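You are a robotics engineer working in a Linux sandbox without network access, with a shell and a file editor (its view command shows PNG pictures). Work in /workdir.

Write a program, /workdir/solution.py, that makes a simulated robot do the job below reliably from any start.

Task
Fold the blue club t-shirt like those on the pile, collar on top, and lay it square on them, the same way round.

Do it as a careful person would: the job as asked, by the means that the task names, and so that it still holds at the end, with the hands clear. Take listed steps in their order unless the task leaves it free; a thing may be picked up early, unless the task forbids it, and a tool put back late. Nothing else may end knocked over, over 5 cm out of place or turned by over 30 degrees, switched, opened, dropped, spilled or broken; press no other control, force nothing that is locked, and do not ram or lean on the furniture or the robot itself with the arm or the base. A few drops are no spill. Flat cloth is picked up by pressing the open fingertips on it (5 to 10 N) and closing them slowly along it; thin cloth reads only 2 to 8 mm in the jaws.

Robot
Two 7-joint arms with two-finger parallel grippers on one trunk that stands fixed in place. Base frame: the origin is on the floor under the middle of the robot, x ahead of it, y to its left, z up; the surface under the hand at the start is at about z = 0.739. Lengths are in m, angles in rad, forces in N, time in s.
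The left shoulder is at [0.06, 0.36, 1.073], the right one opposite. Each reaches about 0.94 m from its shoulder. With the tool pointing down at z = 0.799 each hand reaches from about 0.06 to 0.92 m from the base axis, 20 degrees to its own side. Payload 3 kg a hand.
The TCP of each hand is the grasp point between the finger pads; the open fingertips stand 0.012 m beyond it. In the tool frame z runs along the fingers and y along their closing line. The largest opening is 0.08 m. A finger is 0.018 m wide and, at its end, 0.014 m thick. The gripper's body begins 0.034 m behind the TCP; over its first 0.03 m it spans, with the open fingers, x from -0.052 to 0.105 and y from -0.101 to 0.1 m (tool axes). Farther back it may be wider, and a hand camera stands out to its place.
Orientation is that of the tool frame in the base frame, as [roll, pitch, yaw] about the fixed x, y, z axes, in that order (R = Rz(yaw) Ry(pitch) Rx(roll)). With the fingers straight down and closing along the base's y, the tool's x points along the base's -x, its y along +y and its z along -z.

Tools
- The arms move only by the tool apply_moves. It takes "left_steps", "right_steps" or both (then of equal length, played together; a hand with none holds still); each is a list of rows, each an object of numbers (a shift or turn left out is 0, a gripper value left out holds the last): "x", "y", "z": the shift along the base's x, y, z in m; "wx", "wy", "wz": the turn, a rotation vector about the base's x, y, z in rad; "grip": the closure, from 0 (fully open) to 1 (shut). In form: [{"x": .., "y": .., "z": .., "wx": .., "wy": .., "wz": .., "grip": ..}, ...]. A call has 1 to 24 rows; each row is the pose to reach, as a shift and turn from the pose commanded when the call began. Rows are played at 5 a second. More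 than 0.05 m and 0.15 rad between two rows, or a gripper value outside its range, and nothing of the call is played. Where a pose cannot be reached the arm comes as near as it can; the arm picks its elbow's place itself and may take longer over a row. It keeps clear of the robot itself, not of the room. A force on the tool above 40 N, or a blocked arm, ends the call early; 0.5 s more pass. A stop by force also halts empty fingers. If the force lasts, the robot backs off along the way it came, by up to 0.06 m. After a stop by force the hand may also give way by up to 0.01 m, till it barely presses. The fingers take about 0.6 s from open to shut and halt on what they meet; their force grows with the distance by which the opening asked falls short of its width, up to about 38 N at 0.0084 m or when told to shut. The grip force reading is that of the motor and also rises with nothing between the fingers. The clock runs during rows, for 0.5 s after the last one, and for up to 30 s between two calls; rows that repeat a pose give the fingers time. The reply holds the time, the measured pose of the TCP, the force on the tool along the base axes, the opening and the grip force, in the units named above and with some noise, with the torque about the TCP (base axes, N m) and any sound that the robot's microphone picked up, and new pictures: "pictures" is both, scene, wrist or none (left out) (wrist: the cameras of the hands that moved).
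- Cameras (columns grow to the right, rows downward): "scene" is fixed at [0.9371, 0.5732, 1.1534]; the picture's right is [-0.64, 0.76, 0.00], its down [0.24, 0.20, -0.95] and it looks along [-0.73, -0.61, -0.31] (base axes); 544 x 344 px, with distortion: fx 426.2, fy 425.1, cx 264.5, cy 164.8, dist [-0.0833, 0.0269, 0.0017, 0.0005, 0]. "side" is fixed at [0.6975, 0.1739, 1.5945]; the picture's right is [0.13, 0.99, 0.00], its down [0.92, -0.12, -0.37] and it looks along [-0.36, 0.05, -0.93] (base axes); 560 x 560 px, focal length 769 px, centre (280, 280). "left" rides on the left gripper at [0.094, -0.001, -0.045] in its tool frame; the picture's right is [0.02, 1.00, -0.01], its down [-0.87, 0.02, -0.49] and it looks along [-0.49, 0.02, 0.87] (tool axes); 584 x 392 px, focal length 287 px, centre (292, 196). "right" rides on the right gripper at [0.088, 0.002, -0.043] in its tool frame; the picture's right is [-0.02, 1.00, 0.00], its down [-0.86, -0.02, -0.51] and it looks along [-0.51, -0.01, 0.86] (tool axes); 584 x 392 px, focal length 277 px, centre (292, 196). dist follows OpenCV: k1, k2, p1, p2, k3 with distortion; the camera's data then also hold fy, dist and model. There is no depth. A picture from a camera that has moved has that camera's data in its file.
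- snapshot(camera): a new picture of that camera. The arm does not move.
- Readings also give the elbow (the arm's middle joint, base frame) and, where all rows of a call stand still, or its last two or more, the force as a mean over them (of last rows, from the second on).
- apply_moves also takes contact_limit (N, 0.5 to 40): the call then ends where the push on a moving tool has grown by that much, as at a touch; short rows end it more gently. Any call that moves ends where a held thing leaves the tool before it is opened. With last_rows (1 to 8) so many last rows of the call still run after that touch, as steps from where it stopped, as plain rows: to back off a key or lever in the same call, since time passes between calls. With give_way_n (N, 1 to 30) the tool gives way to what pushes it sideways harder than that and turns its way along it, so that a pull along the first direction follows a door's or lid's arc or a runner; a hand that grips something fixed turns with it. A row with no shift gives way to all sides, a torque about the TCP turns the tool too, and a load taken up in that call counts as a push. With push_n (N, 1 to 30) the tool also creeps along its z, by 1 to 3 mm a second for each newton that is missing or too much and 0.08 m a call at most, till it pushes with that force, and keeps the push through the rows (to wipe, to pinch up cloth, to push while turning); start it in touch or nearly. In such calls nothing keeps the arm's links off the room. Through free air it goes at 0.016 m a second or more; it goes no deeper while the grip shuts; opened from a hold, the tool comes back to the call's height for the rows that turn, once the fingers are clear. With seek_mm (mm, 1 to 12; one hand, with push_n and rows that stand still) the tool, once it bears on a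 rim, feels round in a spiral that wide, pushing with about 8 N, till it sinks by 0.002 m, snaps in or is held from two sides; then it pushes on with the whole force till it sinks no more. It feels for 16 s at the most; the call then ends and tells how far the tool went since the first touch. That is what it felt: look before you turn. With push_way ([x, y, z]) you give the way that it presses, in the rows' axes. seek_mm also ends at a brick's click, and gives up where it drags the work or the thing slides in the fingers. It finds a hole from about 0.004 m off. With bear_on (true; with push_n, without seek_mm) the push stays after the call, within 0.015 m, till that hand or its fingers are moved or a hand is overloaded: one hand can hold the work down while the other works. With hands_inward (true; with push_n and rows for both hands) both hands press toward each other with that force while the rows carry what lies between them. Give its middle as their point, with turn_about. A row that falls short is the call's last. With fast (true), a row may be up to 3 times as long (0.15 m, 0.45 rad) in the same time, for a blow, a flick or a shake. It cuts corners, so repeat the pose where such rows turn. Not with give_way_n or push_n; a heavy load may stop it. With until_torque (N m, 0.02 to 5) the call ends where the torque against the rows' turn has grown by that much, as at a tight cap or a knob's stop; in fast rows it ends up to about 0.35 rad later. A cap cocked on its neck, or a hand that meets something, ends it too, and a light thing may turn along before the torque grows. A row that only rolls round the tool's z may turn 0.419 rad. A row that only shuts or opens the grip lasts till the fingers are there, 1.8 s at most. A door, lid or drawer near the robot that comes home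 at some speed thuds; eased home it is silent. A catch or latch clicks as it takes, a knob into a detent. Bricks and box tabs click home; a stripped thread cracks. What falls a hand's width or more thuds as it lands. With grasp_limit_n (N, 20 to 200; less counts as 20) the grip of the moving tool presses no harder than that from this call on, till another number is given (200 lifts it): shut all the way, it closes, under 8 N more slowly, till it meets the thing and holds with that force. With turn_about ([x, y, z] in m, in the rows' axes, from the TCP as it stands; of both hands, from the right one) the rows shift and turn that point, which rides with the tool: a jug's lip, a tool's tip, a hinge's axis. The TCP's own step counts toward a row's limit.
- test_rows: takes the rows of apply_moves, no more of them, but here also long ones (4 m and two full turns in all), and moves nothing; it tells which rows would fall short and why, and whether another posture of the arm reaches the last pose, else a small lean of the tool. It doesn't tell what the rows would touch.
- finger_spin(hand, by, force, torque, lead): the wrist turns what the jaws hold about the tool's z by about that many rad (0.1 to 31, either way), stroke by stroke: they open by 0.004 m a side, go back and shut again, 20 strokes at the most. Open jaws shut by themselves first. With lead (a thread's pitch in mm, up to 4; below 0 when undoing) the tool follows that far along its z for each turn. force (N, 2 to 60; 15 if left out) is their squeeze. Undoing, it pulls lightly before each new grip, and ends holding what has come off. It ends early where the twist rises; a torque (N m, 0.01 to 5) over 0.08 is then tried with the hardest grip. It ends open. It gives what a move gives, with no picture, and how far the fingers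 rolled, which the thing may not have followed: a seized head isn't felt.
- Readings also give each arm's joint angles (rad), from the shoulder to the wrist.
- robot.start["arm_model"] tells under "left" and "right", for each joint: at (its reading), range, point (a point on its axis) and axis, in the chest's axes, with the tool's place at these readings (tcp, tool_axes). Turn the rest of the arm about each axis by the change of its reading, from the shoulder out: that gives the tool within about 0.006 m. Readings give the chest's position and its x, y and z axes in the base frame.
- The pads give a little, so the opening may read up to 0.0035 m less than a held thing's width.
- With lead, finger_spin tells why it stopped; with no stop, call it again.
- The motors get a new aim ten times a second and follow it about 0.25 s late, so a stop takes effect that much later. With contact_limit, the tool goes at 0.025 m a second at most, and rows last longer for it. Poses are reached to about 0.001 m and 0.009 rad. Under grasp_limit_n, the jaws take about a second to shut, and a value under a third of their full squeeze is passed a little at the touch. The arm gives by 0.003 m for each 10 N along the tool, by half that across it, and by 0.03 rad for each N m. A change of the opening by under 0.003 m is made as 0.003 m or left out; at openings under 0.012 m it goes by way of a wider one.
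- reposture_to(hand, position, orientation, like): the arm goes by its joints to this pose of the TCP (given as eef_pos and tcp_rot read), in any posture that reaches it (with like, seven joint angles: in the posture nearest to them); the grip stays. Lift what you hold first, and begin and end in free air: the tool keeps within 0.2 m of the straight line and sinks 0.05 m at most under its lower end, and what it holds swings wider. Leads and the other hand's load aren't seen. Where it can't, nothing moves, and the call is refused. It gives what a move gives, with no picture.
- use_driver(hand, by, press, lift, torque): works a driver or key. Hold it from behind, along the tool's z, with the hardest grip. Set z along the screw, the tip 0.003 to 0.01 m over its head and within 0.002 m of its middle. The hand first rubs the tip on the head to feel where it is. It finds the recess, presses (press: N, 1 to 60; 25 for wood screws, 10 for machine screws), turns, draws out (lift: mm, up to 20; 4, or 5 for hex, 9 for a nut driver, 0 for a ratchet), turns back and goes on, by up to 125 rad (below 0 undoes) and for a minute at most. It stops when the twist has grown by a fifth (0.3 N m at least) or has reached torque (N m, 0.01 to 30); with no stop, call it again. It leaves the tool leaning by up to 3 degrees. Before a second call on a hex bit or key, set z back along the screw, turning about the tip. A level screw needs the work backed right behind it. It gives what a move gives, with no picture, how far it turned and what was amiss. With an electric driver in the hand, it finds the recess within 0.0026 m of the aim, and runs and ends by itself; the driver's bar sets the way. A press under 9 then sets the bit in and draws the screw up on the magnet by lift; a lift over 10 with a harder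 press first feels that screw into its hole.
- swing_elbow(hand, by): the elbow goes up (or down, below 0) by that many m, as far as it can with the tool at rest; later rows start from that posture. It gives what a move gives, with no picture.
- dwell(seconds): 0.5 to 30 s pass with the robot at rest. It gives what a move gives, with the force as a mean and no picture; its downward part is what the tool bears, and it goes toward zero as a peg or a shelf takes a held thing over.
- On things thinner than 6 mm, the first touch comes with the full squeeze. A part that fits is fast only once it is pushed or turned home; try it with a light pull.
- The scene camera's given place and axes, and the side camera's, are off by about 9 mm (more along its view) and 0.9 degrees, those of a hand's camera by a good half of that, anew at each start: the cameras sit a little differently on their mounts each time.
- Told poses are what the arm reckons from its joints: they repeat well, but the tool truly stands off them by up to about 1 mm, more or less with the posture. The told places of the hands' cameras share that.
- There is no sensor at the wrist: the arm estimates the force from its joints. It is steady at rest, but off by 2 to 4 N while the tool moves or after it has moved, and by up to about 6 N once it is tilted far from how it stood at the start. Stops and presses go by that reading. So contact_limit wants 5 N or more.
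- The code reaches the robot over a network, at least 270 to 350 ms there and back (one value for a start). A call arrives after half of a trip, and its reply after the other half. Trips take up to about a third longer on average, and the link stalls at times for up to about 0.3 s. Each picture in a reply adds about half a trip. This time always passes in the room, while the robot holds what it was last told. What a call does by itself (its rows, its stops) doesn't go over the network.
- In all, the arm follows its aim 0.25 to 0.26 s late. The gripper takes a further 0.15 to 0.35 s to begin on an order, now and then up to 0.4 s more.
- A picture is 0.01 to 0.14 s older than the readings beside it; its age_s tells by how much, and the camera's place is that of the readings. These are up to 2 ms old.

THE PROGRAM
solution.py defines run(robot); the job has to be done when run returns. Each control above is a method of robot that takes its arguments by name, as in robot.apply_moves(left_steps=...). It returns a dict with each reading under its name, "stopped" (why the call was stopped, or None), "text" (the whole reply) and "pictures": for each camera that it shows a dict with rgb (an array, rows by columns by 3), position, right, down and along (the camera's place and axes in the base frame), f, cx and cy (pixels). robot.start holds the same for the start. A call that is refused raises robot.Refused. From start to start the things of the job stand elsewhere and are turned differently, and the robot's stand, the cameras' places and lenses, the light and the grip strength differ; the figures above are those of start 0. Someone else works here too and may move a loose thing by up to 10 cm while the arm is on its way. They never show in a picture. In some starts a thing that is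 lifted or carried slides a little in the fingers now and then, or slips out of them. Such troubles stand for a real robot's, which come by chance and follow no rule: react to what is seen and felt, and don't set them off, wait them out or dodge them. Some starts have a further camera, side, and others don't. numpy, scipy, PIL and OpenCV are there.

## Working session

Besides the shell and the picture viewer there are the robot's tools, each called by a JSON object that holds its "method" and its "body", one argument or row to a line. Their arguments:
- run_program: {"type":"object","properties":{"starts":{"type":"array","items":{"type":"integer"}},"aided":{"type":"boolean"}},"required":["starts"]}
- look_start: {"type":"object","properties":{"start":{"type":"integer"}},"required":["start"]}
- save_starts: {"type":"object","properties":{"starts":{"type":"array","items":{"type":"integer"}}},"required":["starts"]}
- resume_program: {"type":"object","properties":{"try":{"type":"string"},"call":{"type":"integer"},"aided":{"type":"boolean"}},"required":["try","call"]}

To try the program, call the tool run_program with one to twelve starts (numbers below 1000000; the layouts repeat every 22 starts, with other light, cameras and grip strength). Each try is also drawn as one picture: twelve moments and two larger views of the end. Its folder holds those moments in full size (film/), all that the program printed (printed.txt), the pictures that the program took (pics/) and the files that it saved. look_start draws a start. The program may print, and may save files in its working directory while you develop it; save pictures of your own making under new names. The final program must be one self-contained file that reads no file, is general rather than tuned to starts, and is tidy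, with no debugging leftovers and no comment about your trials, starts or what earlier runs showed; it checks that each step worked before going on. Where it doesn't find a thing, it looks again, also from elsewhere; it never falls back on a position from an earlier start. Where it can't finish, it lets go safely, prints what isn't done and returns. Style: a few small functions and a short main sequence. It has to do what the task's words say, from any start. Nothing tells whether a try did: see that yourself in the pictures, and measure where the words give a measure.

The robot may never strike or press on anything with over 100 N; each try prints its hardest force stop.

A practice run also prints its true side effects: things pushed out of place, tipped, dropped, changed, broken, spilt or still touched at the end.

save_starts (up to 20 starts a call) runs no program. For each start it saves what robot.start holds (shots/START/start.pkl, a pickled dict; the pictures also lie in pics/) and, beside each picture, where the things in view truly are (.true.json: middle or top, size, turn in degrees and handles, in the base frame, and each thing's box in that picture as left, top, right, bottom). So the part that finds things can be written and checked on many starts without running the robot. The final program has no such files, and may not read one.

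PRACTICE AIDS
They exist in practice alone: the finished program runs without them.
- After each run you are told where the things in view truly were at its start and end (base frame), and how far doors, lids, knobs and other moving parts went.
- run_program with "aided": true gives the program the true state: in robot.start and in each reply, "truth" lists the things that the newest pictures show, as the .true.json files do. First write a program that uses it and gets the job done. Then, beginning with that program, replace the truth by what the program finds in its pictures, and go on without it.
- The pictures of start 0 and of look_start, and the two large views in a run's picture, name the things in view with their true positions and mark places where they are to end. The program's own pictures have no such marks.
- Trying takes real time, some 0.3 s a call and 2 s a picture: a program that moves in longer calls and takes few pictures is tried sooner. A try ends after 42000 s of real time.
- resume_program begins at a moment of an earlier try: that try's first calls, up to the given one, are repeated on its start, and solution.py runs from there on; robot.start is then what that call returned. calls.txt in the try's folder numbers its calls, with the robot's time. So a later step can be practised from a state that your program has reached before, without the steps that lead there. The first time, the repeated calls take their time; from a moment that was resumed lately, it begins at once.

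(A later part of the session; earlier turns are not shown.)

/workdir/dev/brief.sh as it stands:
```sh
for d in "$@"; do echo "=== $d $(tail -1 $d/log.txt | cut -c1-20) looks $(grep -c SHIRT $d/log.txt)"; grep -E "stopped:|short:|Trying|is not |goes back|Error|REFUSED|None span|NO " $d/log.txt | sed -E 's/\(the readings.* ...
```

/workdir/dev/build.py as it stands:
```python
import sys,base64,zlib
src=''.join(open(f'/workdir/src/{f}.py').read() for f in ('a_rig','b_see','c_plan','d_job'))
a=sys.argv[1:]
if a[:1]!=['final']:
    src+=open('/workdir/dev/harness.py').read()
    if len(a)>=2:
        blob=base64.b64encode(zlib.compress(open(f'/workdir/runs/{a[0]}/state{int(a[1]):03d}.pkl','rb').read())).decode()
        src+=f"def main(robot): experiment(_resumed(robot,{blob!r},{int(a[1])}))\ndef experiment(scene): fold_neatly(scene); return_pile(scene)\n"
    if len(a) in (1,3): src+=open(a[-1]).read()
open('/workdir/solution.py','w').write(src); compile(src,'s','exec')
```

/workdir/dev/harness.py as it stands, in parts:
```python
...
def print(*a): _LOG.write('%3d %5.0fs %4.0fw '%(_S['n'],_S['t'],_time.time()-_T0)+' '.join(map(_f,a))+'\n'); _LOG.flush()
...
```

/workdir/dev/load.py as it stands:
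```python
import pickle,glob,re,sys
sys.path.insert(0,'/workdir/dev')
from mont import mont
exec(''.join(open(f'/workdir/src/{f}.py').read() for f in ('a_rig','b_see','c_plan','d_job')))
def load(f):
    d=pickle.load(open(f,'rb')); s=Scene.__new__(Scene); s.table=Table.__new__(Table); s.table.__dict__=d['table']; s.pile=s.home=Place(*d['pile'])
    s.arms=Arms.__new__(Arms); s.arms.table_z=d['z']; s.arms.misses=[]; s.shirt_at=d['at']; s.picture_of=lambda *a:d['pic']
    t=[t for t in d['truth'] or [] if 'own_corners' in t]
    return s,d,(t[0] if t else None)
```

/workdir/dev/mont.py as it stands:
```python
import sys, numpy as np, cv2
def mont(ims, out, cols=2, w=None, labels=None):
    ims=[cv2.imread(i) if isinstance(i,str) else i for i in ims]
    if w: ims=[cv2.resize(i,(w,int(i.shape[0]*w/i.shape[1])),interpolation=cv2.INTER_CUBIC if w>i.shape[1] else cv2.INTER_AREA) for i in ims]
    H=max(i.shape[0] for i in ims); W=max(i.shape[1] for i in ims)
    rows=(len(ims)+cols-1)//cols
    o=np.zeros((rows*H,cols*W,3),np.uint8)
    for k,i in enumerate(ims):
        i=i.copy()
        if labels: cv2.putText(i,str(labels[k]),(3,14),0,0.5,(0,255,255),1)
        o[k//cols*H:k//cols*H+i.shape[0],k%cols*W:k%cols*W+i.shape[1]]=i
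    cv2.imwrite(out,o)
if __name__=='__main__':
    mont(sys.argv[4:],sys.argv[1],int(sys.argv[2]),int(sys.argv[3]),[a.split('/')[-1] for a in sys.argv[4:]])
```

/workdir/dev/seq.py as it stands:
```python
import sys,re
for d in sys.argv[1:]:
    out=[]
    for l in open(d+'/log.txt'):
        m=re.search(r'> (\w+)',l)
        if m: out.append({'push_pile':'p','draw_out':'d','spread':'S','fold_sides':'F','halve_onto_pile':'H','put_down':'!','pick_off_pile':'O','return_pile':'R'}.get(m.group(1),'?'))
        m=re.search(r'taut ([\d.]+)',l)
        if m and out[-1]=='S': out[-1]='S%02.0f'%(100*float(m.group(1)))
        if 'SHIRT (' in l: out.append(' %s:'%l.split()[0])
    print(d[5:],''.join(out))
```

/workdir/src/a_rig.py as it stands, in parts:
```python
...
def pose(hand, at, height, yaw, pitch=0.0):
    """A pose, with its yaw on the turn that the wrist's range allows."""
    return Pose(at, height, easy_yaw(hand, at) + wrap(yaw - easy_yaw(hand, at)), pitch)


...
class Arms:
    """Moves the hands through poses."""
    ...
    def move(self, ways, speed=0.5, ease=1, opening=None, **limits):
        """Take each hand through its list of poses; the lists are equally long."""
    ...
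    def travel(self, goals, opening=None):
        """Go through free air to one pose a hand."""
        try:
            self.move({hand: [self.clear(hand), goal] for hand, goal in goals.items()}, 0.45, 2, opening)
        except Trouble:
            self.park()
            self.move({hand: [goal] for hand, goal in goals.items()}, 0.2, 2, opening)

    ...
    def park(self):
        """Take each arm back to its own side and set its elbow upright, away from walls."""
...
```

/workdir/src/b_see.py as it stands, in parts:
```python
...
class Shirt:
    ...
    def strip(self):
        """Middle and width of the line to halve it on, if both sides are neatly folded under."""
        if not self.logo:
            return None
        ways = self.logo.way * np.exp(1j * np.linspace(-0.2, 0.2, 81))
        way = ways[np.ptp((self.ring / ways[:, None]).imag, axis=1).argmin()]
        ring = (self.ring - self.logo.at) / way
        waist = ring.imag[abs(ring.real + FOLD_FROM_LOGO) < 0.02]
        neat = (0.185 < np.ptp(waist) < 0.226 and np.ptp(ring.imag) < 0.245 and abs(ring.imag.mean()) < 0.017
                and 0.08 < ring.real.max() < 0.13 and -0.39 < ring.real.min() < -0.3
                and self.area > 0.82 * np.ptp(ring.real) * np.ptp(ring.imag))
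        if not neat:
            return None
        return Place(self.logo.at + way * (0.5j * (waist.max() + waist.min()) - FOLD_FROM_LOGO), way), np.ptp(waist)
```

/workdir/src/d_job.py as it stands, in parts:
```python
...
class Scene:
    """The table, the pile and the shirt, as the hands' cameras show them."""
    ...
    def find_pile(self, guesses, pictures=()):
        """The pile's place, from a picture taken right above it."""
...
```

{"method": "run_program", "body": {
  "starts": [3,10,12,13,14,15,16,17,18,20,28,33],
  "aided": true
}}

```text
start 3: the program ran to its end; ended at 656 s after 266 calls; force stops 1, the hardest at 40 N; side effects: none; picture: runs/032_start3/film.png
truly, at the start (base frame, m): blue club t-shirt middle [0.656, -0.022, 0.766], its own corners (two of the hem, then the upper outer ends) [[0.59, 0.024, 0.737], [0.635, -0.045, 0.74], [0.614, -0.098, 0.737], [0.635, 0.08, 0.737]], the middle of its top edge [0.74, -0.08, 0.745], 18% lying open; folded club t-shirt middle [0.563, -0.418, 0.767], turned -85.0 degrees; folded club t-shirt middle [0.577, -0.421, 0.746], turned -88.0 degrees
truly, at the end (base frame, m): blue club t-shirt middle [0.58, -0.419, 0.791], its own corners (two of the hem, then the upper outer ends) [[0.607, -0.326, 0.794], [0.673, -0.503, 0.782], [0.635, -0.412, 0.787], [0.651, -0.401, 0.786]], the middle of its top edge [0.706, -0.435, 0.763], 30% lying open; folded club t-shirt middle [0.576, -0.416, 0.767], turned -91.0 degrees; folded club t-shirt middle [0.583, -0.416, 0.746], turned -92.0 degrees

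start 10: the program ran to its end; ended at 1228 s after 445 calls; force stops 0; side effects: none; picture: runs/032_start10/film.png
truly, at the start (base frame, m): blue club t-shirt middle [0.679, 0.089, 0.773], its own corners (two of the hem, then the upper outer ends) [[0.608, 0.127, 0.744], [0.661, 0.064, 0.747], [0.647, 0.009, 0.744], [0.647, 0.189, 0.744]], the middle of its top edge [0.769, 0.041, 0.752], 18% lying open; folded club t-shirt middle [0.757, -0.456, 0.774], turned -55.0 degrees; folded club t-shirt middle [0.77, -0.456, 0.753], turned -58.0 degrees
truly, at the end (base frame, m): blue club t-shirt middle [0.703, 0.113, 0.749], its own corners (two of the hem, then the upper outer ends) [[0.625, 0.156, 0.744], [0.838, 0.334, 0.754], [0.488, 0.238, 0.746], [0.825, -0.152, 0.755]], the middle of its top edge [0.582, -0.027, 0.745], 64% lying open; folded club t-shirt middle [0.757, -0.456, 0.774], turned -55.0 degrees; folded club t-shirt middle [0.77, -0.456, 0.753], turned -58.0 degrees

start 12: the program ran to its end; ended at 690 s after 262 calls; force stops 0; side effects: none; picture: runs/032_start12/film.png
truly, at the start (base frame, m): blue club t-shirt middle [0.644, 0.025, 0.774], its own corners (two of the hem, then the upper outer ends) [[0.583, 0.078, 0.746], [0.621, 0.004, 0.749], [0.594, -0.046, 0.745], [0.634, 0.129, 0.745]], the middle of its top edge [0.721, -0.042, 0.754], 18% lying open; folded club t-shirt middle [0.682, -0.436, 0.775], turned -67.0 degrees; folded club t-shirt middle [0.695, -0.438, 0.755], turned -70.0 degrees
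truly, at the end (base frame, m): blue club t-shirt middle [0.682, -0.432, 0.8], its own corners (two of the hem, then the upper outer ends) [[0.768, -0.365, 0.797], [0.785, -0.466, 0.791], [0.732, -0.383, 0.812], [0.739, -0.44, 0.796]], the middle of its top edge [0.794, -0.392, 0.786], 29% lying open

start 13: the program ran to its end; ended at 1382 s after 546 calls; force stops 0; side effects: club pile was pushed out of place; picture: runs/032_start13/film.png
truly, at the start (base frame, m): blue club t-shirt middle [0.581, -0.019, 0.767], its own corners (two of the hem, then the upper outer ends) [[0.501, -0.023, 0.739], [0.579, -0.049, 0.742], [0.596, -0.104, 0.738], [0.501, 0.049, 0.738]], the middle of its top edge [0.683, -0.011, 0.746], 18% lying open; folded club t-shirt middle [0.533, -0.449, 0.768], turned -116.0 degrees; folded club t-shirt middle [0.539, -0.456, 0.747], turned -119.0 degrees
truly, at the end (base frame, m): blue club t-shirt middle [0.827, -0.174, 0.754], its own corners (two of the hem, then the upper outer ends) [[0.825, 0.011, 0.739], [0.688, 0.04, 0.739], [0.821, -0.162, 0.738], [0.859, -0.309, 0.742]], the middle of its top edge [0.909, -0.24, 0.742], 35% lying open; folded club t-shirt middle [0.618, -0.212, 0.768], turned -91.0 degrees; folded club t-shirt middle [0.63, -0.211, 0.747], turned -92.0 degrees

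start 14: the program ran to its end; ended at 761 s after 305 calls; force stops 0; side effects: club pile was pushed out of place; picture: runs/032_start14/film.png
truly, at the start (base frame, m): blue club t-shirt middle [0.551, 0.092, 0.76], its own corners (two of the hem, then the upper outer ends) [[0.473, 0.112, 0.732], [0.54, 0.063, 0.735], [0.539, 0.006, 0.731], [0.496, 0.181, 0.731]], the middle of its top edge [0.65, 0.067, 0.74], 18% lying open; folded club t-shirt middle [0.623, -0.19, 0.761], turned -42.0 degrees; folded club t-shirt middle [0.635, -0.188, 0.741], turned -45.0 degrees
truly, at the end (base frame, m): blue club t-shirt middle [0.693, 0.196, 0.747], its own corners (two of the hem, then the upper outer ends) [[0.796, 0.395, 0.732], [0.754, 0.231, 0.734], [0.691, -0.044, 0.756], [0.613, 0.369, 0.741]], the middle of its top edge [0.751, 0.198, 0.746], 31% lying open; folded club t-shirt middle [0.573, -0.436, 0.761], turned -86.0 degrees; folded club t-shirt middle [0.586, -0.443, 0.741], turned -87.0 degrees

start 15: the program ran to its end; ended at 1335 s after 520 calls; force stops 0; side effects: none; picture: runs/032_start15/film.png
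truly, at the start (base frame, m): blue club t-shirt middle [0.572, -0.038, 0.774], its own corners (two of the hem, then the upper outer ends) [[0.492, -0.048, 0.745], [0.572, -0.069, 0.748], [0.593, -0.121, 0.745], [0.486, 0.024, 0.745]], the middle of its top edge [0.672, -0.023, 0.753], 18% lying open; folded club t-shirt middle [0.627, -0.499, 0.775], turned -116.0 degrees; folded club t-shirt middle [0.632, -0.505, 0.754], turned -118.0 degrees
truly, at the end (base frame, m): blue club t-shirt middle [0.72, -0.147, 0.755], its own corners (two of the hem, then the upper outer ends) [[0.614, 0.049, 0.746], [0.807, 0.068, 0.763], [0.675, -0.15, 0.777], [0.566, -0.203, 0.745]], the middle of its top edge [0.67, -0.243, 0.781], 52% lying open; folded club t-shirt middle [0.665, -0.494, 0.775], turned -90.0 degrees; folded club t-shirt middle [0.675, -0.496, 0.754], turned -90.0 degrees

start 16: the program ran to its end; ended at 543 s after 217 calls; force stops 0; side effects: none; picture: runs/032_start16/film.png
truly, at the start (base frame, m): blue club t-shirt middle [0.516, 0.14, 0.769], its own corners (two of the hem, then the upper outer ends) [[0.44, 0.167, 0.74], [0.503, 0.112, 0.743], [0.497, 0.056, 0.74], [0.468, 0.233, 0.74]], the middle of its top edge [0.613, 0.108, 0.748], 18% lying open; folded club t-shirt middle [0.564, -0.224, 0.77], turned -83.0 degrees; folded club t-shirt middle [0.577, -0.228, 0.749], turned -85.0 degrees
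truly, at the end (base frame, m): blue club t-shirt middle [0.549, -0.236, 0.793], its own corners (two of the hem, then the upper outer ends) [[0.628, -0.131, 0.787], [0.644, -0.293, 0.786], [0.618, -0.212, 0.793], [0.612, -0.241, 0.793]], the middle of its top edge [0.67, -0.224, 0.78], 30% lying open; folded club t-shirt middle [0.55, -0.231, 0.77], turned -86.0 degrees; folded club t-shirt middle [0.561, -0.231, 0.749], turned -87.0 degrees

start 17: the program ran to its end; ended at 1340 s after 536 calls; force stops 0; side effects: club pile was pushed out of place; picture: runs/032_start17/film.png
truly, at the start (base frame, m): blue club t-shirt middle [0.65, 0.1, 0.772], its own corners (two of the hem, then the upper outer ends) [[0.569, 0.092, 0.744], [0.649, 0.069, 0.747], [0.668, 0.015, 0.743], [0.567, 0.164, 0.743]], the middle of its top edge [0.751, 0.111, 0.752], 18% lying open; folded club t-shirt middle [0.714, -0.299, 0.773], turned -71.0 degrees; folded club t-shirt middle [0.728, -0.298, 0.753], turned -73.0 degrees
truly, at the end (base frame, m): blue club t-shirt middle [0.765, 0.022, 0.752], its own corners (two of the hem, then the upper outer ends) [[0.678, -0.159, 0.745], [0.836, -0.249, 0.751], [0.616, 0.053, 0.751], [0.659, 0.166, 0.752]], the middle of its top edge [0.823, 0.242, 0.762], 46% lying open; folded club t-shirt middle [0.531, -0.432, 0.773], turned -86.0 degrees; folded club t-shirt middle [0.542, -0.438, 0.753], turned -85.0 degrees

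start 18: the program ran to its end; ended at 225 s after 101 calls; force stops 0; side effects: club pile was pushed out of place; picture: runs/032_start18/film.png
truly, at the start (base frame, m): blue club t-shirt middle [0.561, -0.061, 0.774], its own corners (two of the hem, then the upper outer ends) [[0.481, -0.069, 0.745], [0.56, -0.092, 0.748], [0.579, -0.145, 0.745], [0.477, 0.003, 0.745]], the middle of its top edge [0.662, -0.049, 0.753], 18% lying open; folded club t-shirt middle [0.505, -0.353, 0.775], turned -78.0 degrees; folded club t-shirt middle [0.519, -0.352, 0.754], turned -80.0 degrees
truly, at the end (base frame, m): blue club t-shirt middle [0.76, -0.253, 0.755], its own corners (two of the hem, then the upper outer ends) [[0.829, 0.004, 0.746], [0.725, -0.254, 0.746], [0.827, -0.526, 0.758], [0.656, -0.049, 0.752]], the middle of its top edge [0.826, -0.264, 0.763], 45% lying open

start 20: the program ran to its end; ended at 150 s after 60 calls; force stops 0; side effects: none; picture: runs/032_start20/film.png
truly, at the start (base frame, m): blue club t-shirt middle [0.642, -0.082, 0.77], its own corners (two of the hem, then the upper outer ends) [[0.586, -0.024, 0.742], [0.618, -0.101, 0.745], [0.588, -0.149, 0.741], [0.64, 0.023, 0.741]], the middle of its top edge [0.715, -0.153, 0.749], 18% lying open; folded club t-shirt middle [0.424, -0.463, 0.771], turned -112.0 degrees; folded club t-shirt middle [0.428, -0.48, 0.75], turned -115.0 degrees
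truly, at the end (base frame, m): blue club t-shirt middle [0.732, -0.231, 0.752], its own corners (two of the hem, then the upper outer ends) [[0.718, 0.025, 0.742], [0.754, -0.236, 0.742], [0.793, -0.512, 0.745], [0.66, -0.027, 0.748]], the middle of its top edge [0.836, -0.241, 0.742], 41% lying open

start 28: the program ran to its end; ended at 1258 s after 492 calls; force stops 3, the hardest at 40 N; side effects: club pile was pushed out of place; picture: runs/032_start28/film.png
truly, at the start (base frame, m): blue club t-shirt middle [0.559, -0.063, 0.777], its own corners (two of the hem, then the upper outer ends) [[0.494, -0.016, 0.749], [0.538, -0.086, 0.751], [0.517, -0.139, 0.748], [0.539, 0.04, 0.748]], the middle of its top edge [0.643, -0.121, 0.756], 18% lying open; folded club t-shirt middle [0.522, -0.387, 0.778], turned -79.0 degrees; folded club t-shirt middle [0.534, -0.392, 0.757], turned -82.0 degrees
truly, at the end (base frame, m): blue club t-shirt middle [0.49, -0.334, 0.801], its own corners (two of the hem, then the upper outer ends) [[0.577, -0.239, 0.797], [0.591, -0.36, 0.796], [0.531, -0.308, 0.808], [0.535, -0.34, 0.812]], the middle of its top edge [0.608, -0.306, 0.789], 29% lying open; folded club t-shirt middle [0.495, -0.335, 0.778], turned -77.0 degrees; folded club t-shirt middle [0.507, -0.339, 0.757], turned -77.0 degrees

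start 33: the program ran to its end; ended at 615 s after 239 calls; force stops 1, the hardest at 40 N; side effects: none; picture: runs/032_start33/film.png
truly, at the start (base frame, m): blue club t-shirt middle [0.639, -0.073, 0.763], its own corners (two of the hem, then the upper outer ends) [[0.576, -0.023, 0.735], [0.618, -0.095, 0.738], [0.594, -0.146, 0.734], [0.624, 0.031, 0.734]], the middle of its top edge [0.72, -0.134, 0.743], 18% lying open; folded club t-shirt middle [0.459, -0.349, 0.764], turned -80.0 degrees; folded club t-shirt middle [0.471, -0.352, 0.744], turned -82.0 degrees
truly, at the end (base frame, m): blue club t-shirt middle [0.456, -0.37, 0.789], its own corners (two of the hem, then the upper outer ends) [[0.544, -0.315, 0.792], [0.559, -0.423, 0.78], [0.503, -0.367, 0.787], [0.483, -0.369, 0.801]], the middle of its top edge [0.576, -0.353, 0.77], 29% lying open; folded club t-shirt middle [0.455, -0.37, 0.764], turned -84.0 degrees; folded club t-shirt middle [0.46, -0.368, 0.744], turned -84.0 degrees
```

```bash
cd /workdir; N=6 sh dev/brief.sh runs/032* | grep -v "wall limit"; grep -H STACK runs/032*/log.txt | sed -E 's/.*start([0-9]+).*STACK/\1/'; python3 dev/seq.py runs/032*
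```

```text
=== runs/032_start10 446  1228s 5656w END looks 24
291 short: test_rows right  (row 7: the arm is stretched; short by 0.004 m and 0.07 rad
298 lay None span 0.312
=== runs/032_start12 262   690s 3295w END looks 12
=== runs/032_start13 547  1382s 5706w END looks 27
129 short: test_rows right  (row 3: joint 2 at its end; short by 0.023 m and 0.279 rad
136 lay None span 0.484
295 NO SHIRT
533 NO SHIRT
=== runs/032_start14 305   760s 3418w END looks 17
ValueError: zero-size array to reduction operation maximum which has no identity
=== runs/032_start15 521  1335s 5639w END looks 26
219 NO SHIRT
318 short: test_rows left  (row 3: the arm is stretched; short by 0.036 m and 0.471 rad
325 lay None span 0.295
471 NO SHIRT
=== runs/032_start16 217   542s 2352w END looks 9
=== runs/032_start17 537  1339s 5647w END looks 28
435 NO SHIRT
=== runs/032_start18 101   224s  886w END looks 5
 63 short: test_rows left  (row 5: joint 2 at its end; short by 0.034 m and 0.052 rad
 70 lay None span 0.324
ValueError: zero-size array to reduction operation maximum which has no identity
=== runs/032_start20  60   149s  592w END looks 3
ValueError: zero-size array to reduction operation maximum which has no identity
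=== runs/032_start28 492  1258s 4842w END looks 20
233 NO SHIRT
447 stopped: stopped in row 14 (right hand): the force on the tool passed its limit at 40 N 
471 stopped: stopped in row 6 (right hand): the force on the tool passed its limit at 40 N 
484 stopped: stopped in row 8 (right hand): the force on the tool passed its limit at 40 N 
491 The pile is not back in its place: no push would take it there
=== runs/032_start3 266   656s 2869w END looks 11
243 stopped: stopped in row 12 (right hand): the force on the tool passed its limit at 40 N 
=== runs/032_start33 239   614s 2400w END looks 10
161 stopped: stopped in row 11 (right hand): the force on the tool passed its limit at 40 N 
165 Trying again: stopped in row 11 (right hand): the force on the tool passed its limit at 40 N 
12 True -0.121 0.126 -0.112 0.108 W [0.191 0.207 0.217 0.218] fill 0.906 [P[(0.026,0.000) 1]] [0.079]
12 True -0.121 0.127 -0.115 0.105 W [0.193 0.208 0.217 0.218] fill 0.905 [P[(0.027,-0.003) 0]] [0.079]
13 False -0.120 0.143 -0.107 0.116 W [0.189 0.204 0.221 0.222] fill 0.889 [P[(0.025,-0.001) -0]] [0.089]
13 False -0.116 0.147 -0.149 0.102 W [0.190 0.214 0.238 0.250] fill 0.826 [P[(0.028,-0.019) -2]] [0.088]
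15 False -0.117 0.127 -0.114 0.125 W [0.187 0.206 0.226 0.239] fill 0.860 [P[(0.035,-0.003) 4]] [0.079]
15 False -0.117 0.144 -0.104 0.120 W [0.199 0.209 0.218 0.224] fill 0.901 [P[(0.030,0.009) 7]] [0.084]
16 True -0.123 0.125 -0.118 0.113 W [0.195 0.213 0.229 0.229] fill 0.890 [P[(0.022,-0.002) 3]] [0.079]
16 False -0.125 0.123 -0.126 0.106 W [0.197 0.213 0.229 0.229] fill 0.899 [P[(0.022,-0.007) 0]] [0.079]
17 False -0.128 0.136 -0.107 0.121 W [0.200 0.215 0.224 0.218] fill 0.875 [P[(0.016,0.013) 6]] [0.085]
28 False -0.117 0.136 -0.139 0.127 W [0.193 0.220 0.257 0.266] fill 0.815 [P[(0.026,-0.010) 5]] [0.079]
28 True -0.122 0.125 -0.101 0.116 W [0.200 0.206 0.217 0.214] fill 0.913 [P[(0.024,-0.006) 6]] [0.074]
3 True -0.114 0.135 -0.109 0.114 W [0.199 0.208 0.218 0.222] fill 0.913 [P[(0.033,-0.012) -1]] [0.077]
3 True -0.120 0.129 -0.108 0.116 W [0.204 0.210 0.223 0.222] fill 0.920 [P[(0.027,-0.012) 1]] [0.077]
33 True -0.119 0.130 -0.105 0.114 W [0.189 0.200 0.215 0.217] fill 0.892 [P[(0.027,0.001) 6]] [0.082]
33 True -0.120 0.125 -0.110 0.109 W [0.190 0.200 0.216 0.216] fill 0.902 [P[(0.023,-0.003) 3]] [0.082]
032_start10  27:d 43:d 59:d 75:d 91:S55 113:S51 134:S31 153:S31 172:F 193:d 209:d 225:d 241:d 257:d 273:d 289:Sd 313:d 329:d 345:d 361:d 377:d 393:d 409:d 425:S55
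032_start12  27:d 43:d 59:d 75:d 91:S55 114:S31 132:S55 155:S50 177:S31 196:F 216:Hp 230:Rp
032_start13  27:d 43:d 59:d 75:S55 95:d 111:d 127:Sd 151:S48 171:S47 191:S31 210:S31 229:F 250:Hp 264:Od 312:p 329:p 346:d 362:d 378:d 394:S55 417:S48 438:S31 457:F 477:Hpp 502:Od
032_start14  28:p 45:p 62:d 78:d 94:d 110:d 126:d 142:S55 165:S45 186:S31 205:F 225:d 241:d 257:d 273:d 289:d
032_start15  27:d 43:d 59:d 75:d 91:S55 114:S51 135:S31 154:F 174:Hp 188:Od 235:p 252:d 268:d 284:d 300:d 316:SS55 347:S51 367:S31 386:S31 406:F 426:Hp 440:Od 487:p 504:S31
032_start16  27:p 44:d 60:d 76:S55 99:S51 120:S31 139:F 160:Hp 174:Rpp
032_start17  27:p 44:p 61:d 77:d 93:S51 117:S28 137:S28 157:F 177:d 193:d 209:d 225:d 241:d 257:d 273:d 289:d 305:S55 328:S51 349:S31 368:F 389:Hp 403:Od 452:p 469:p 486:d 502:d 518:S50
032_start18  28:p 45:d 61:Sd 85:d
032_start20  28:d 44:d
032_start28  28:p 45:d 61:d 77:d 93:S55 117:S31 137:S31 157:F 177:Hpp 202:Od 250:p 267:d 283:d 299:S55 323:S51 349:S31 369:F 389:Hp 403:Rpppppp
032_start3  27:d 43:d 59:d 75:S55 98:S51 119:S31 137:S31 156:S31 176:F 196:Hpp 221:Rpp
032_start33  27:p 44:d 60:d 76:S55 97:S51 118:S31 136:F 155:Hp! 171:Hpp 196:Rpp
```

```bash
cd /workdir; j() { grep -E "^($2) " runs/032_start$1/joints.txt | sed -E 's/^([0-9]+) +[0-9.]+ .*\|/\1/'; echo; }; j 28 "44[5-7]|47[01]|48[34]"; j 3 "24[1-3]"; j 33 "159|16[01]"; grep -E "PILE" runs/032_start28/log.txt | tail -7 | cut -c1-90; grep -E "PILE" runs/032_start33/log.txt | cut -c1-90; for s in 12 13 15 16 17 28 3 33; do grep -E "pinch.*-0.200" runs/032_start$s/log.txt | sed -E "s/^ *([0-9]+).*pinch/$s:\1/"; done
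```

```text
445  0.711 -0.697  0.822 q -0.50  1.13 -0.11  0.91  0.41  1.41  0.51 F  -0   1   0 w 80.0
446  0.709 -0.698  0.767 q -0.50  1.19 -0.10  0.93  0.43  1.29  0.48 F   0  -2   2 w 80.0
447  0.618 -0.558  0.772 q -0.36  0.75 -0.08  1.75  0.54  1.04  0.57 F   2  -2   0 w 80.0
470  0.526 -0.603  0.765 q -0.54  0.63 -0.04  2.01  0.51  0.91  0.47 F  -2  -0  -0 w 80.0
471  0.527 -0.530  0.770 q -0.46  0.55  0.01  2.15  0.57  0.82  0.52 F   0  -1   0 w 80.0
483  0.532 -0.553  0.766 q -0.49  0.59  0.01  2.07  0.51  0.87  0.49 F  -0  -0   0 w 80.0
484  0.520 -0.451  0.770 q -0.40  0.49  0.09  2.27  0.62  0.73  0.55 F  -0  -1   0 w 80.0

241  0.595 -0.050  0.811 q  0.38  0.76  0.30  1.66 -0.67  1.17 -0.57 F  -0  -1   1 w 79.6
242  0.595 -0.050  0.754 q  0.40  0.87  0.27  1.62 -0.71  1.10 -0.53 F   1  -0   2 w 79.6
243  0.577 -0.226  0.761 q  0.19  0.62  0.17  2.06 -0.83  0.82 -0.58 F  -1   0   0 w 79.6

159  0.339 -0.542  0.808 q -0.41  0.08 -0.15  2.92  0.06  0.15 -0.84 F  -1   1  -1 w 80.0
160  0.340 -0.542  0.752 q -0.55  0.33  0.01  2.85  0.17 -0.04 -0.93 F  -2   0   1 w 80.0
161  0.461 -0.486  0.752 q -0.17  0.41 -0.08  2.60  0.21  0.13 -0.63 F  -1   0  -1 w 80.0

400  1037s 4334w PILE P[(0.632,-0.241) 10] true [P[(0.632,-0.240) 10] P[(0.642,-0.239) 11]
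430  1114s 4637w PILE P[(0.634,-0.384) 1] true [P[(0.636,-0.387) 1] P[(0.650,-0.383) 1]] z
441  1138s 4683w PILE P[(0.661,-0.560) 20] true [P[(0.663,-0.562) 19] P[(0.672,-0.560) 19]
451  1164s 4730w PILE P[(0.596,-0.442) 14] true [P[(0.598,-0.441) 14] P[(0.612,-0.446) 14]
465  1194s 4762w PILE P[(0.508,-0.457) 7] true [P[(0.511,-0.459) 6] P[(0.525,-0.465) 6]] z
475  1218s 4794w PILE P[(0.504,-0.411) 11] true [P[(0.508,-0.411) 10] P[(0.521,-0.417) 10]
488  1248s 4836w PILE P[(0.491,-0.334) 14] true [P[(0.495,-0.335) 13] P[(0.507,-0.339) 13]
 21    44s   33w PILE P[(0.459,-0.350) 8] true [P[(0.459,-0.349) 10] P[(0.471,-0.352) 8]] 
 38    80s   59w PILE P[(0.496,-0.507) 12] true [P[(0.494,-0.507) 13] P[(0.507,-0.505) 13]
165   435s 1889w PILE P[(0.587,-0.466) 14] true [P[(0.587,-0.465) 14] P[(0.591,-0.468) 15]
182   476s 1918w PILE P[(0.603,-0.334) -8] true [P[(0.604,-0.334) -7] P[(0.612,-0.332) -7]
193   504s 1937w PILE P[(0.623,-0.237) 4] true [P[(0.624,-0.237) 5] P[(0.630,-0.233) 5]] z
223   578s 2337w PILE P[(0.622,-0.351) -0] true [P[(0.618,-0.354) -1] P[(0.625,-0.350) -1]
234   604s 2393w PILE P[(0.457,-0.367) 7] true [P[(0.455,-0.370) 6] P[(0.460,-0.368) 6]] z
```

```bash
cd /workdir && sed -i 's/        neat = (0.185 < np.ptp(waist) < 0.226 and np.ptp(ring.imag) < 0.245 and abs(ring.imag.mean()) < 0.017/        neat = (0.08 < ring.real.max() < 0.13 and -0.39 < ring.real.min() < -0.3/; s/^                and 0.08 < ring.real.max() < 0.13 and -0.39 < ring.real.min() < -0.3$/                and 0.185 < np.ptp(waist) < 0.226 and np.ptp(ring.imag) < 0.245 and abs(ring.imag.mean()) < 0.017/' src/b_see.py && tail -8 src/b_see.py && python3 dev/t8.py runs/032*
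```

```text
        ring = (self.ring - self.logo.at) / way
        waist = ring.imag[abs(ring.real + FOLD_FROM_LOGO) < 0.02]
        neat = (0.08 < ring.real.max() < 0.13 and -0.39 < ring.real.min() < -0.3
                and 0.185 < np.ptp(waist) < 0.226 and np.ptp(ring.imag) < 0.245 and abs(ring.imag.mean()) < 0.017
                and self.area > 0.82 * np.ptp(ring.real) * np.ptp(ring.imag))
        if not neat:
            return None
        return Place(self.logo.at + way * (0.5j * (waist.max() + waist.min()) - FOLD_FROM_LOGO), way), np.ptp(waist)
032_start10    193 back  -45 -110   86 | -109   94 | -107   75 | hem  -46  -15 ptp 0.206 len -0.324 0.131 fill 0.90 False
032_start12    216 back  125 -103  100 |  -93  108 |  -97  108 | hem  -47   40 ptp 0.214 len -0.380 0.107 fill 0.91 True
032_start13    250 back  130 -102  101 |  -91  103 |  -93   79 | hem  -33    4 ptp 0.206 len -0.334 0.115 fill 0.89 True
032_start13    477 back  -50 -115   91 | -114   88 | -114   63 | hem  -55  -25 ptp 0.207 len -0.345 0.128 fill 0.90 True
032_start14    225 back  -40 -133   70 | -108   81 | -123   76 | hem -105   26 ptp 0.214 len -0.366 0.112 fill 0.86 False
032_start15    174 back  -50 -115   96 |  -93   97 | -106   91 | hem  -78   13 ptp 0.213 len -0.376 0.110 fill 0.88 True
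032_start15    426 back  130 -110   96 | -106   98 | -102   78 | hem  -44  -23 ptp 0.210 len -0.346 0.111 fill 0.91 True
032_start16    160 back  -40 -108   93 |  -90  111 |  -93  115 | hem -118   63 ptp 0.224 len -0.360 0.111 fill 0.86 True
032_start17    177 back  135 -132   78 | -116   95 | -124   70 | hem  -98   35 ptp 0.227 len -0.347 0.120 fill 0.85 False
032_start17    389 back  135 -118   87 | -106   96 | -105   79 | hem  -64   44 ptp 0.215 len -0.335 0.114 fill 0.89 True
032_start28    177 back  -50 -118   90 | -108   90 | -111   88 | hem -109   44 ptp 0.209 len -0.361 0.115 fill 0.92 True
032_start28    389 back  -50 -112   89 | -108   97 | -115   96 | hem  -82   36 ptp 0.222 len -0.386 0.110 fill 0.88 True
032_start3     196 back  -40 -113   82 | -113   93 | -115   93 | hem -102   42 ptp 0.210 len -0.366 0.117 fill 0.91 True
032_start33    155 back  -45 -108   93 | -100   98 | -101  101 | hem  -74   30 ptp 0.209 len -0.375 0.117 fill 0.92 True
```

```bash
cd /workdir && L=""; for p in 10:172 10:193 14:205 14:225 17:157 17:177 28:157 28:177 13:457 13:477 15:154 15:174 16:139 16:160 12:196 12:216; do L="$L runs/032_start${p%:*}/look${p#*:}_shirt.pkl"; done; python3 dev/looks.py 6 266 0.31 $L;  for s in 12 13 15 16 17 28 3 33; do grep -B3 STACK runs/032_start$s/log.txt | grep pinch | sed -E "s/^ *([0-9]+).*pinch/$s:\1/"; done; grep -n "edge_grips(\*strip" src/d_job.py
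```

```text
12:237 {l:[(0.590,0.164) 0.025 -1.001 -0.210] r:[(0.660,0.056) 0.025 2.141 -0.210]} {l:[6.100 27.400] r:[4.200 35.600]} [0.018 0.018]
13:271 {l:[(0.535,0.192) 0.025 -0.919 -0.210] r:[(0.609,0.095) 0.025 2.223 -0.210]} {l:[7.800 5.700] r:[3.600 35.600]} [0.019 0.015]
13:509 {l:[(0.533,0.144) 0.025 -0.838 -0.210] r:[(0.620,0.047) 0.025 2.303 -0.210]} {l:[3.100 34.600] r:[3.100 37.700]} [0.016 0.017]
15:195 {l:[(0.530,0.149) 0.025 -0.819 -0.210] r:[(0.614,0.060) 0.025 2.322 -0.210]} {l:[8.000 5.000] r:[5.900 5.500]} [0.018 0.017]
15:447 {l:[(0.544,0.146) 0.025 -0.943 -0.210] r:[(0.622,0.038) 0.025 2.199 -0.210]} {l:[6.300 23.800] r:[3.500 30.400]} [0.018 0.015]
16:181 {l:[(0.502,0.248) 0.025 -0.827 -0.210] r:[(0.590,0.153) 0.025 2.315 -0.210]} {l:[7.100 6.400] r:[5.300 32.400]} [0.018 0.017]
17:411 {l:[(0.520,0.240) 0.025 -0.790 -0.210] r:[(0.613,0.147) 0.025 2.352 -0.210]} {l:[7.000 21.500] r:[3.600 20.000]} [0.018 0.016]
28:209 {l:[(0.533,0.152) 0.025 -0.943 -0.210] r:[(0.607,0.050) 0.025 2.198 -0.210]} {l:[6.700 18.200] r:[3.500 22.300]} [0.018 0.018]
28:410 {l:[(0.554,0.157) 0.025 -0.894 -0.210] r:[(0.638,0.053) 0.025 2.248 -0.210]} {l:[7.600 6.700] r:[6.200 17.600]} [0.018 0.017]
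3:228 {l:[(0.558,0.213) 0.025 -0.748 -0.210] r:[(0.658,0.121) 0.025 2.394 -0.210]} {l:[7.800 11.400] r:[8.000 9.200]} [0.018 0.016]
33:203 {l:[(0.535,0.168) 0.025 -0.808 -0.210] r:[(0.624,0.075) 0.025 2.333 -0.210]} {l:[6.200 14.500] r:[4.300 20.600]} [0.017 0.017]
261:    hold = strip and Hold(scene.arms, *edge_grips(*strip, scene.home), -0.2)
```

View /workdir/v/m.png

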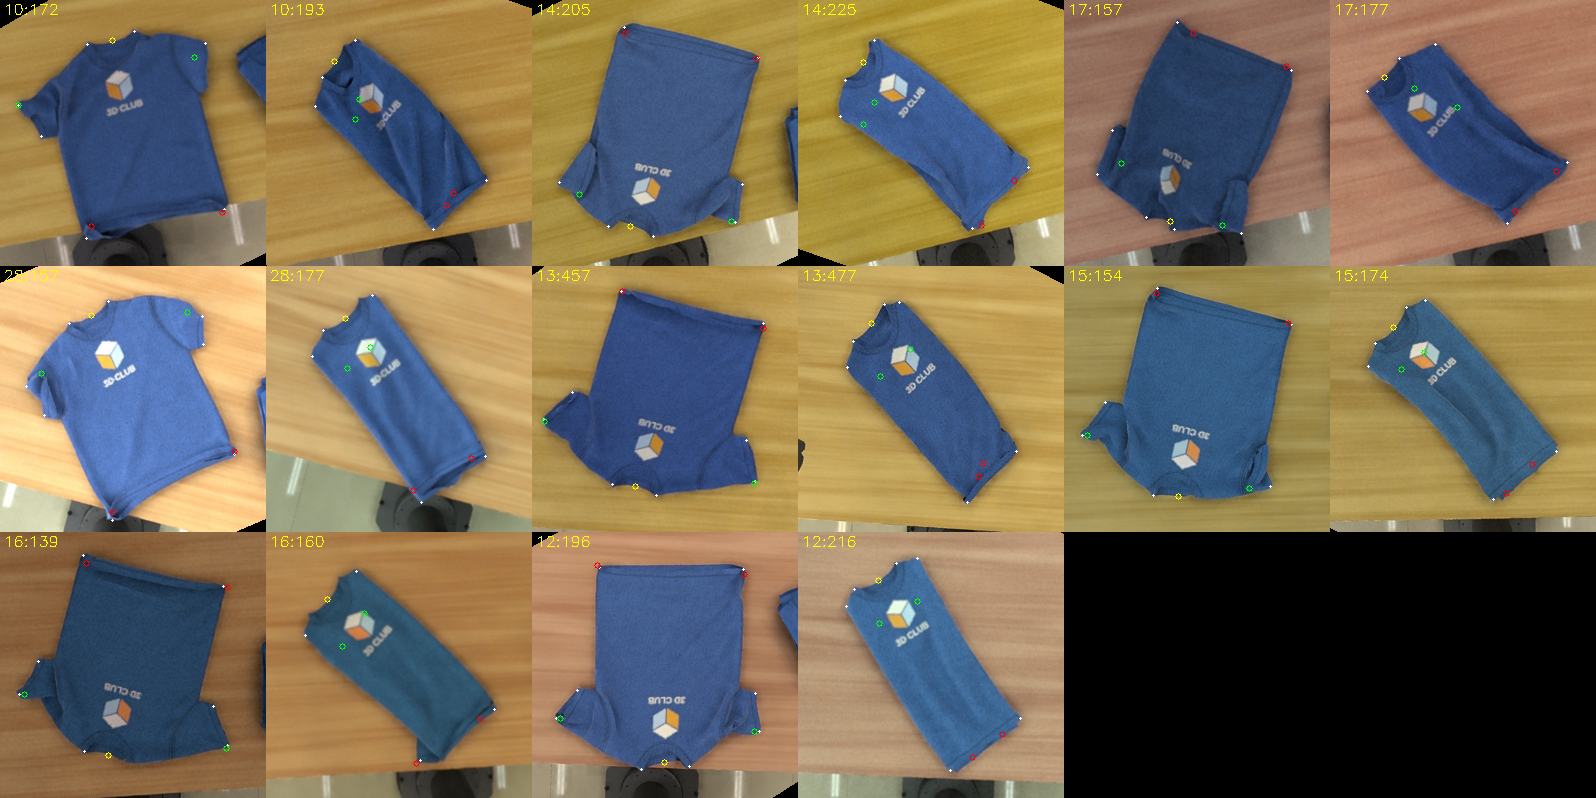

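```bash
cd /workdir && L="$(ls runs/032_start10/look*_shirt.pkl | sed -n 11,24p) $(ls runs/032_start17/look*_shirt.pkl | sed -n 10,16p)"; python3 dev/looks.py 7 228 0.32 $L; for p in 12:238 13:272 13:510 15:196 15:448 16:182 17:412 28:210 28:411 3:229 33:204; do echo -n "$p "; grep -E "^${p#*:} " runs/032_start${p%:*}/joints.txt | grep -oE "w +[0-9.]+" | tr '\n' ' '; n=$((${p#*:}-3)); grep -E "^($n|$((n+1))) " runs/032_start${p%:*}/joints.txt | grep -oE "F [- 0-9]+" | tr '\n' ' '; echo; done
```

```text
12:238 w  5.7 w  4.2 F  -0  -1   8  F   0  -2   7  F  -0  -2   7  F  -0  -0   8  
13:272 w  7.8 w  3.4 F   1  -2   8  F  -0  -2   8  F   1   0  11  F  -1   0   9  
13:510 w  3.1 w  3.1 F   1   1   7  F   0  -2   8  F   2  -1   9  F   0   0   9  
15:196 w  8.0 w  5.9 F  -3  -0   7  F  -0  -2   8  F  -0   0   8  F  -1  -2   7  
15:448 w  6.3 w  3.2 F  -2   2   7  F  -0  -1   8  F  -2  -2   8  F  -2   0   8  
16:182 w  7.1 w  4.9 F  -2   1   7  F  -2  -2   8  F  -2   2   7  F  -4   1   9  
17:412 w  6.9 w  3.6 F  -2   1   8  F  -0  -2   8  F   0   0   8  F   1  -1   8  
28:210 w  6.4 w  3.5 F  -4   2   5  F  -1  -3   8  F  -2   2   8  F  -1  -2   7  
28:411 w  7.6 w  6.2 F  -2   4   6  F  -0  -2   8  F  -2   1   8  F   1   1   8  
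3:229 w  7.1 w  7.8 F  -4   1   7  F  -1  -3   9  F  -1   1   7  F  -0  -2   8  
33:204 w  6.2 w  4.3 F  -3   1   7  F  -1  -1   7  F  -1   2   8  F  -1   0   7  
```

View /workdir/v/m.png

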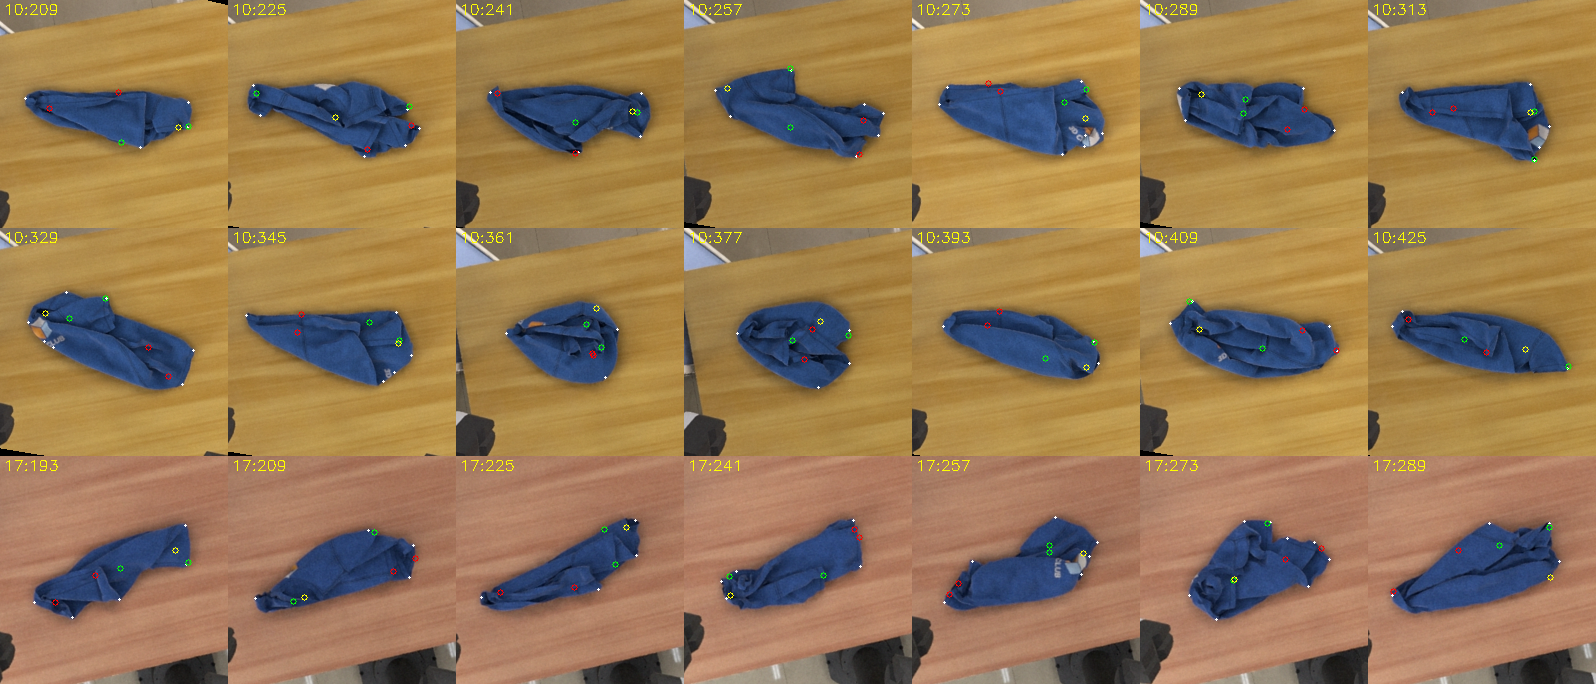

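```bash
cd /workdir && grep -m1 "stopped:" runs/032_start28/log.txt | cut -c1-250; grep "Trying" runs/032_start33/log.txt | cut -c90-500; cat > dev/e19.py <<'EOF'
def main(robot):
    arms=Arms(robot); scene=Scene(arms)
    for rep,(dy,pitch,rise) in enumerate(((-1,0.5,0),(1,0.5,0),(-1,0.5,0.02),(1,0.5,0.02),(-1,0.5,-0.01),(1,0.05,-0.02))):
        p=scene.pile; h=1j*p.way*dy; at=p.at-h*(0.116); P=lambda s:pose('right',at+h*s,0.019+rise*max(s,0),np.angle(-h),pitch)
        arms.park(); arms.travel({'right':P(-.03)._replace(height=.13)},0.08); o=[]
        try:
            arms.move({'right':[P(-.03)]},0.08)
            for s in np.arange(0.04,0.17,0.04):
                arms.move({'right':[P(s)]},0.1); f=arms.reading['right_force']; o.append('(%.0f %.0f)'%((complex(*f[:2])/h).real,f[2]))
                if np.linalg.norm(f)>18: break
        except Trouble as t: o.append(str(t)[40:90])
        print('PUSH',dy,pitch,rise,' '.join(o)); arms.move({'right':[arms.pose['right']._replace(at=arms.pose['right'].at-.03*h)]},0.1)
        scene.pile=scene.find_pile([p.at+.16*h])
EOF
python3 dev/build.py dev/e19.py
```

```text
447  1155s 4718w    stopped: stopped in row 14 (right hand): the force on the tool passed its limit at 40 N (the readings are from after the stop); the commanded pose is now the m
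ed its limit at 40 N (the readings are from after the stop); the commanded pose is now the measured one
```

{"method": "run_program", "body": {
  "starts": [28,3],
  "aided": true
}}

```text
start 28: the program ran to its end; ended at 84 s after 40 calls; force stops 1, the hardest at 40 N; side effects: club pile was pushed out of place; picture: runs/033_start28/film.png
truly, at the start (base frame, m): blue club t-shirt middle [0.559, -0.063, 0.777], its own corners (two of the hem, then the upper outer ends) [[0.494, -0.016, 0.749], [0.538, -0.086, 0.751], [0.517, -0.139, 0.748], [0.539, 0.04, 0.748]], the middle of its top edge [0.643, -0.121, 0.756], 18% lying open; folded club t-shirt middle [0.522, -0.387, 0.778], turned -79.0 degrees; folded club t-shirt middle [0.534, -0.392, 0.757], turned -82.0 degrees
truly, at the end (base frame, m): blue club t-shirt middle [0.559, -0.063, 0.777], its own corners (two of the hem, then the upper outer ends) [[0.494, -0.016, 0.749], [0.538, -0.086, 0.751], [0.517, -0.139, 0.748], [0.539, 0.04, 0.748]], the middle of its top edge [0.643, -0.121, 0.756], 18% lying open; folded club t-shirt middle [0.539, -0.469, 0.757], turned -80.0 degrees; folded club t-shirt middle [0.527, -0.464, 0.778], turned -79.0 degrees

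start 3: the program ran to its end; ended at 75 s after 38 calls; force stops 2, the hardest at 40 N; side effects: none; picture: runs/033_start3/film.png
truly, at the start (base frame, m): blue club t-shirt middle [0.656, -0.022, 0.766], its own corners (two of the hem, then the upper outer ends) [[0.59, 0.024, 0.737], [0.635, -0.045, 0.74], [0.614, -0.098, 0.737], [0.635, 0.08, 0.737]], the middle of its top edge [0.74, -0.08, 0.745], 18% lying open; folded club t-shirt middle [0.563, -0.418, 0.767], turned -85.0 degrees; folded club t-shirt middle [0.577, -0.421, 0.746], turned -88.0 degrees
truly, at the end (base frame, m): blue club t-shirt middle [0.656, -0.022, 0.766], its own corners (two of the hem, then the upper outer ends) [[0.59, 0.024, 0.737], [0.635, -0.045, 0.74], [0.614, -0.098, 0.737], [0.635, 0.08, 0.737]], the middle of its top edge [0.74, -0.08, 0.745], 18% lying open; folded club t-shirt middle [0.574, -0.429, 0.746], turned -88.0 degrees; folded club t-shirt middle [0.56, -0.425, 0.767], turned -87.0 degrees
```

```bash
cd /workdir && grep -hE "PUSH|Error" runs/033*/log.txt | cut -c17-150
```

```text
 PUSH -1 0.500 0 (-1 0) (-1 -0) (-0 1) (-3 4)
 PUSH 1 0.500 0 (-5 8) (-11 17)
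,dy,pitch,rise,' '.join(o)); arms.move({'right':[arms.pose['right']._replace(at=arms.pose['right'].at-.03*h)]},0.1)
 PUSH -1 0.500 0 (-4 6) (-8 12)  on the tool passed its limit at 40 N (the reading
 PUSH 1 0.500 0 (-6 5) (-10 15)
,dy,pitch,rise,' '.join(o)); arms.move({'right':[arms.pose['right']._replace(at=arms.pose['right'].at-.03*h)]},0.1)
```

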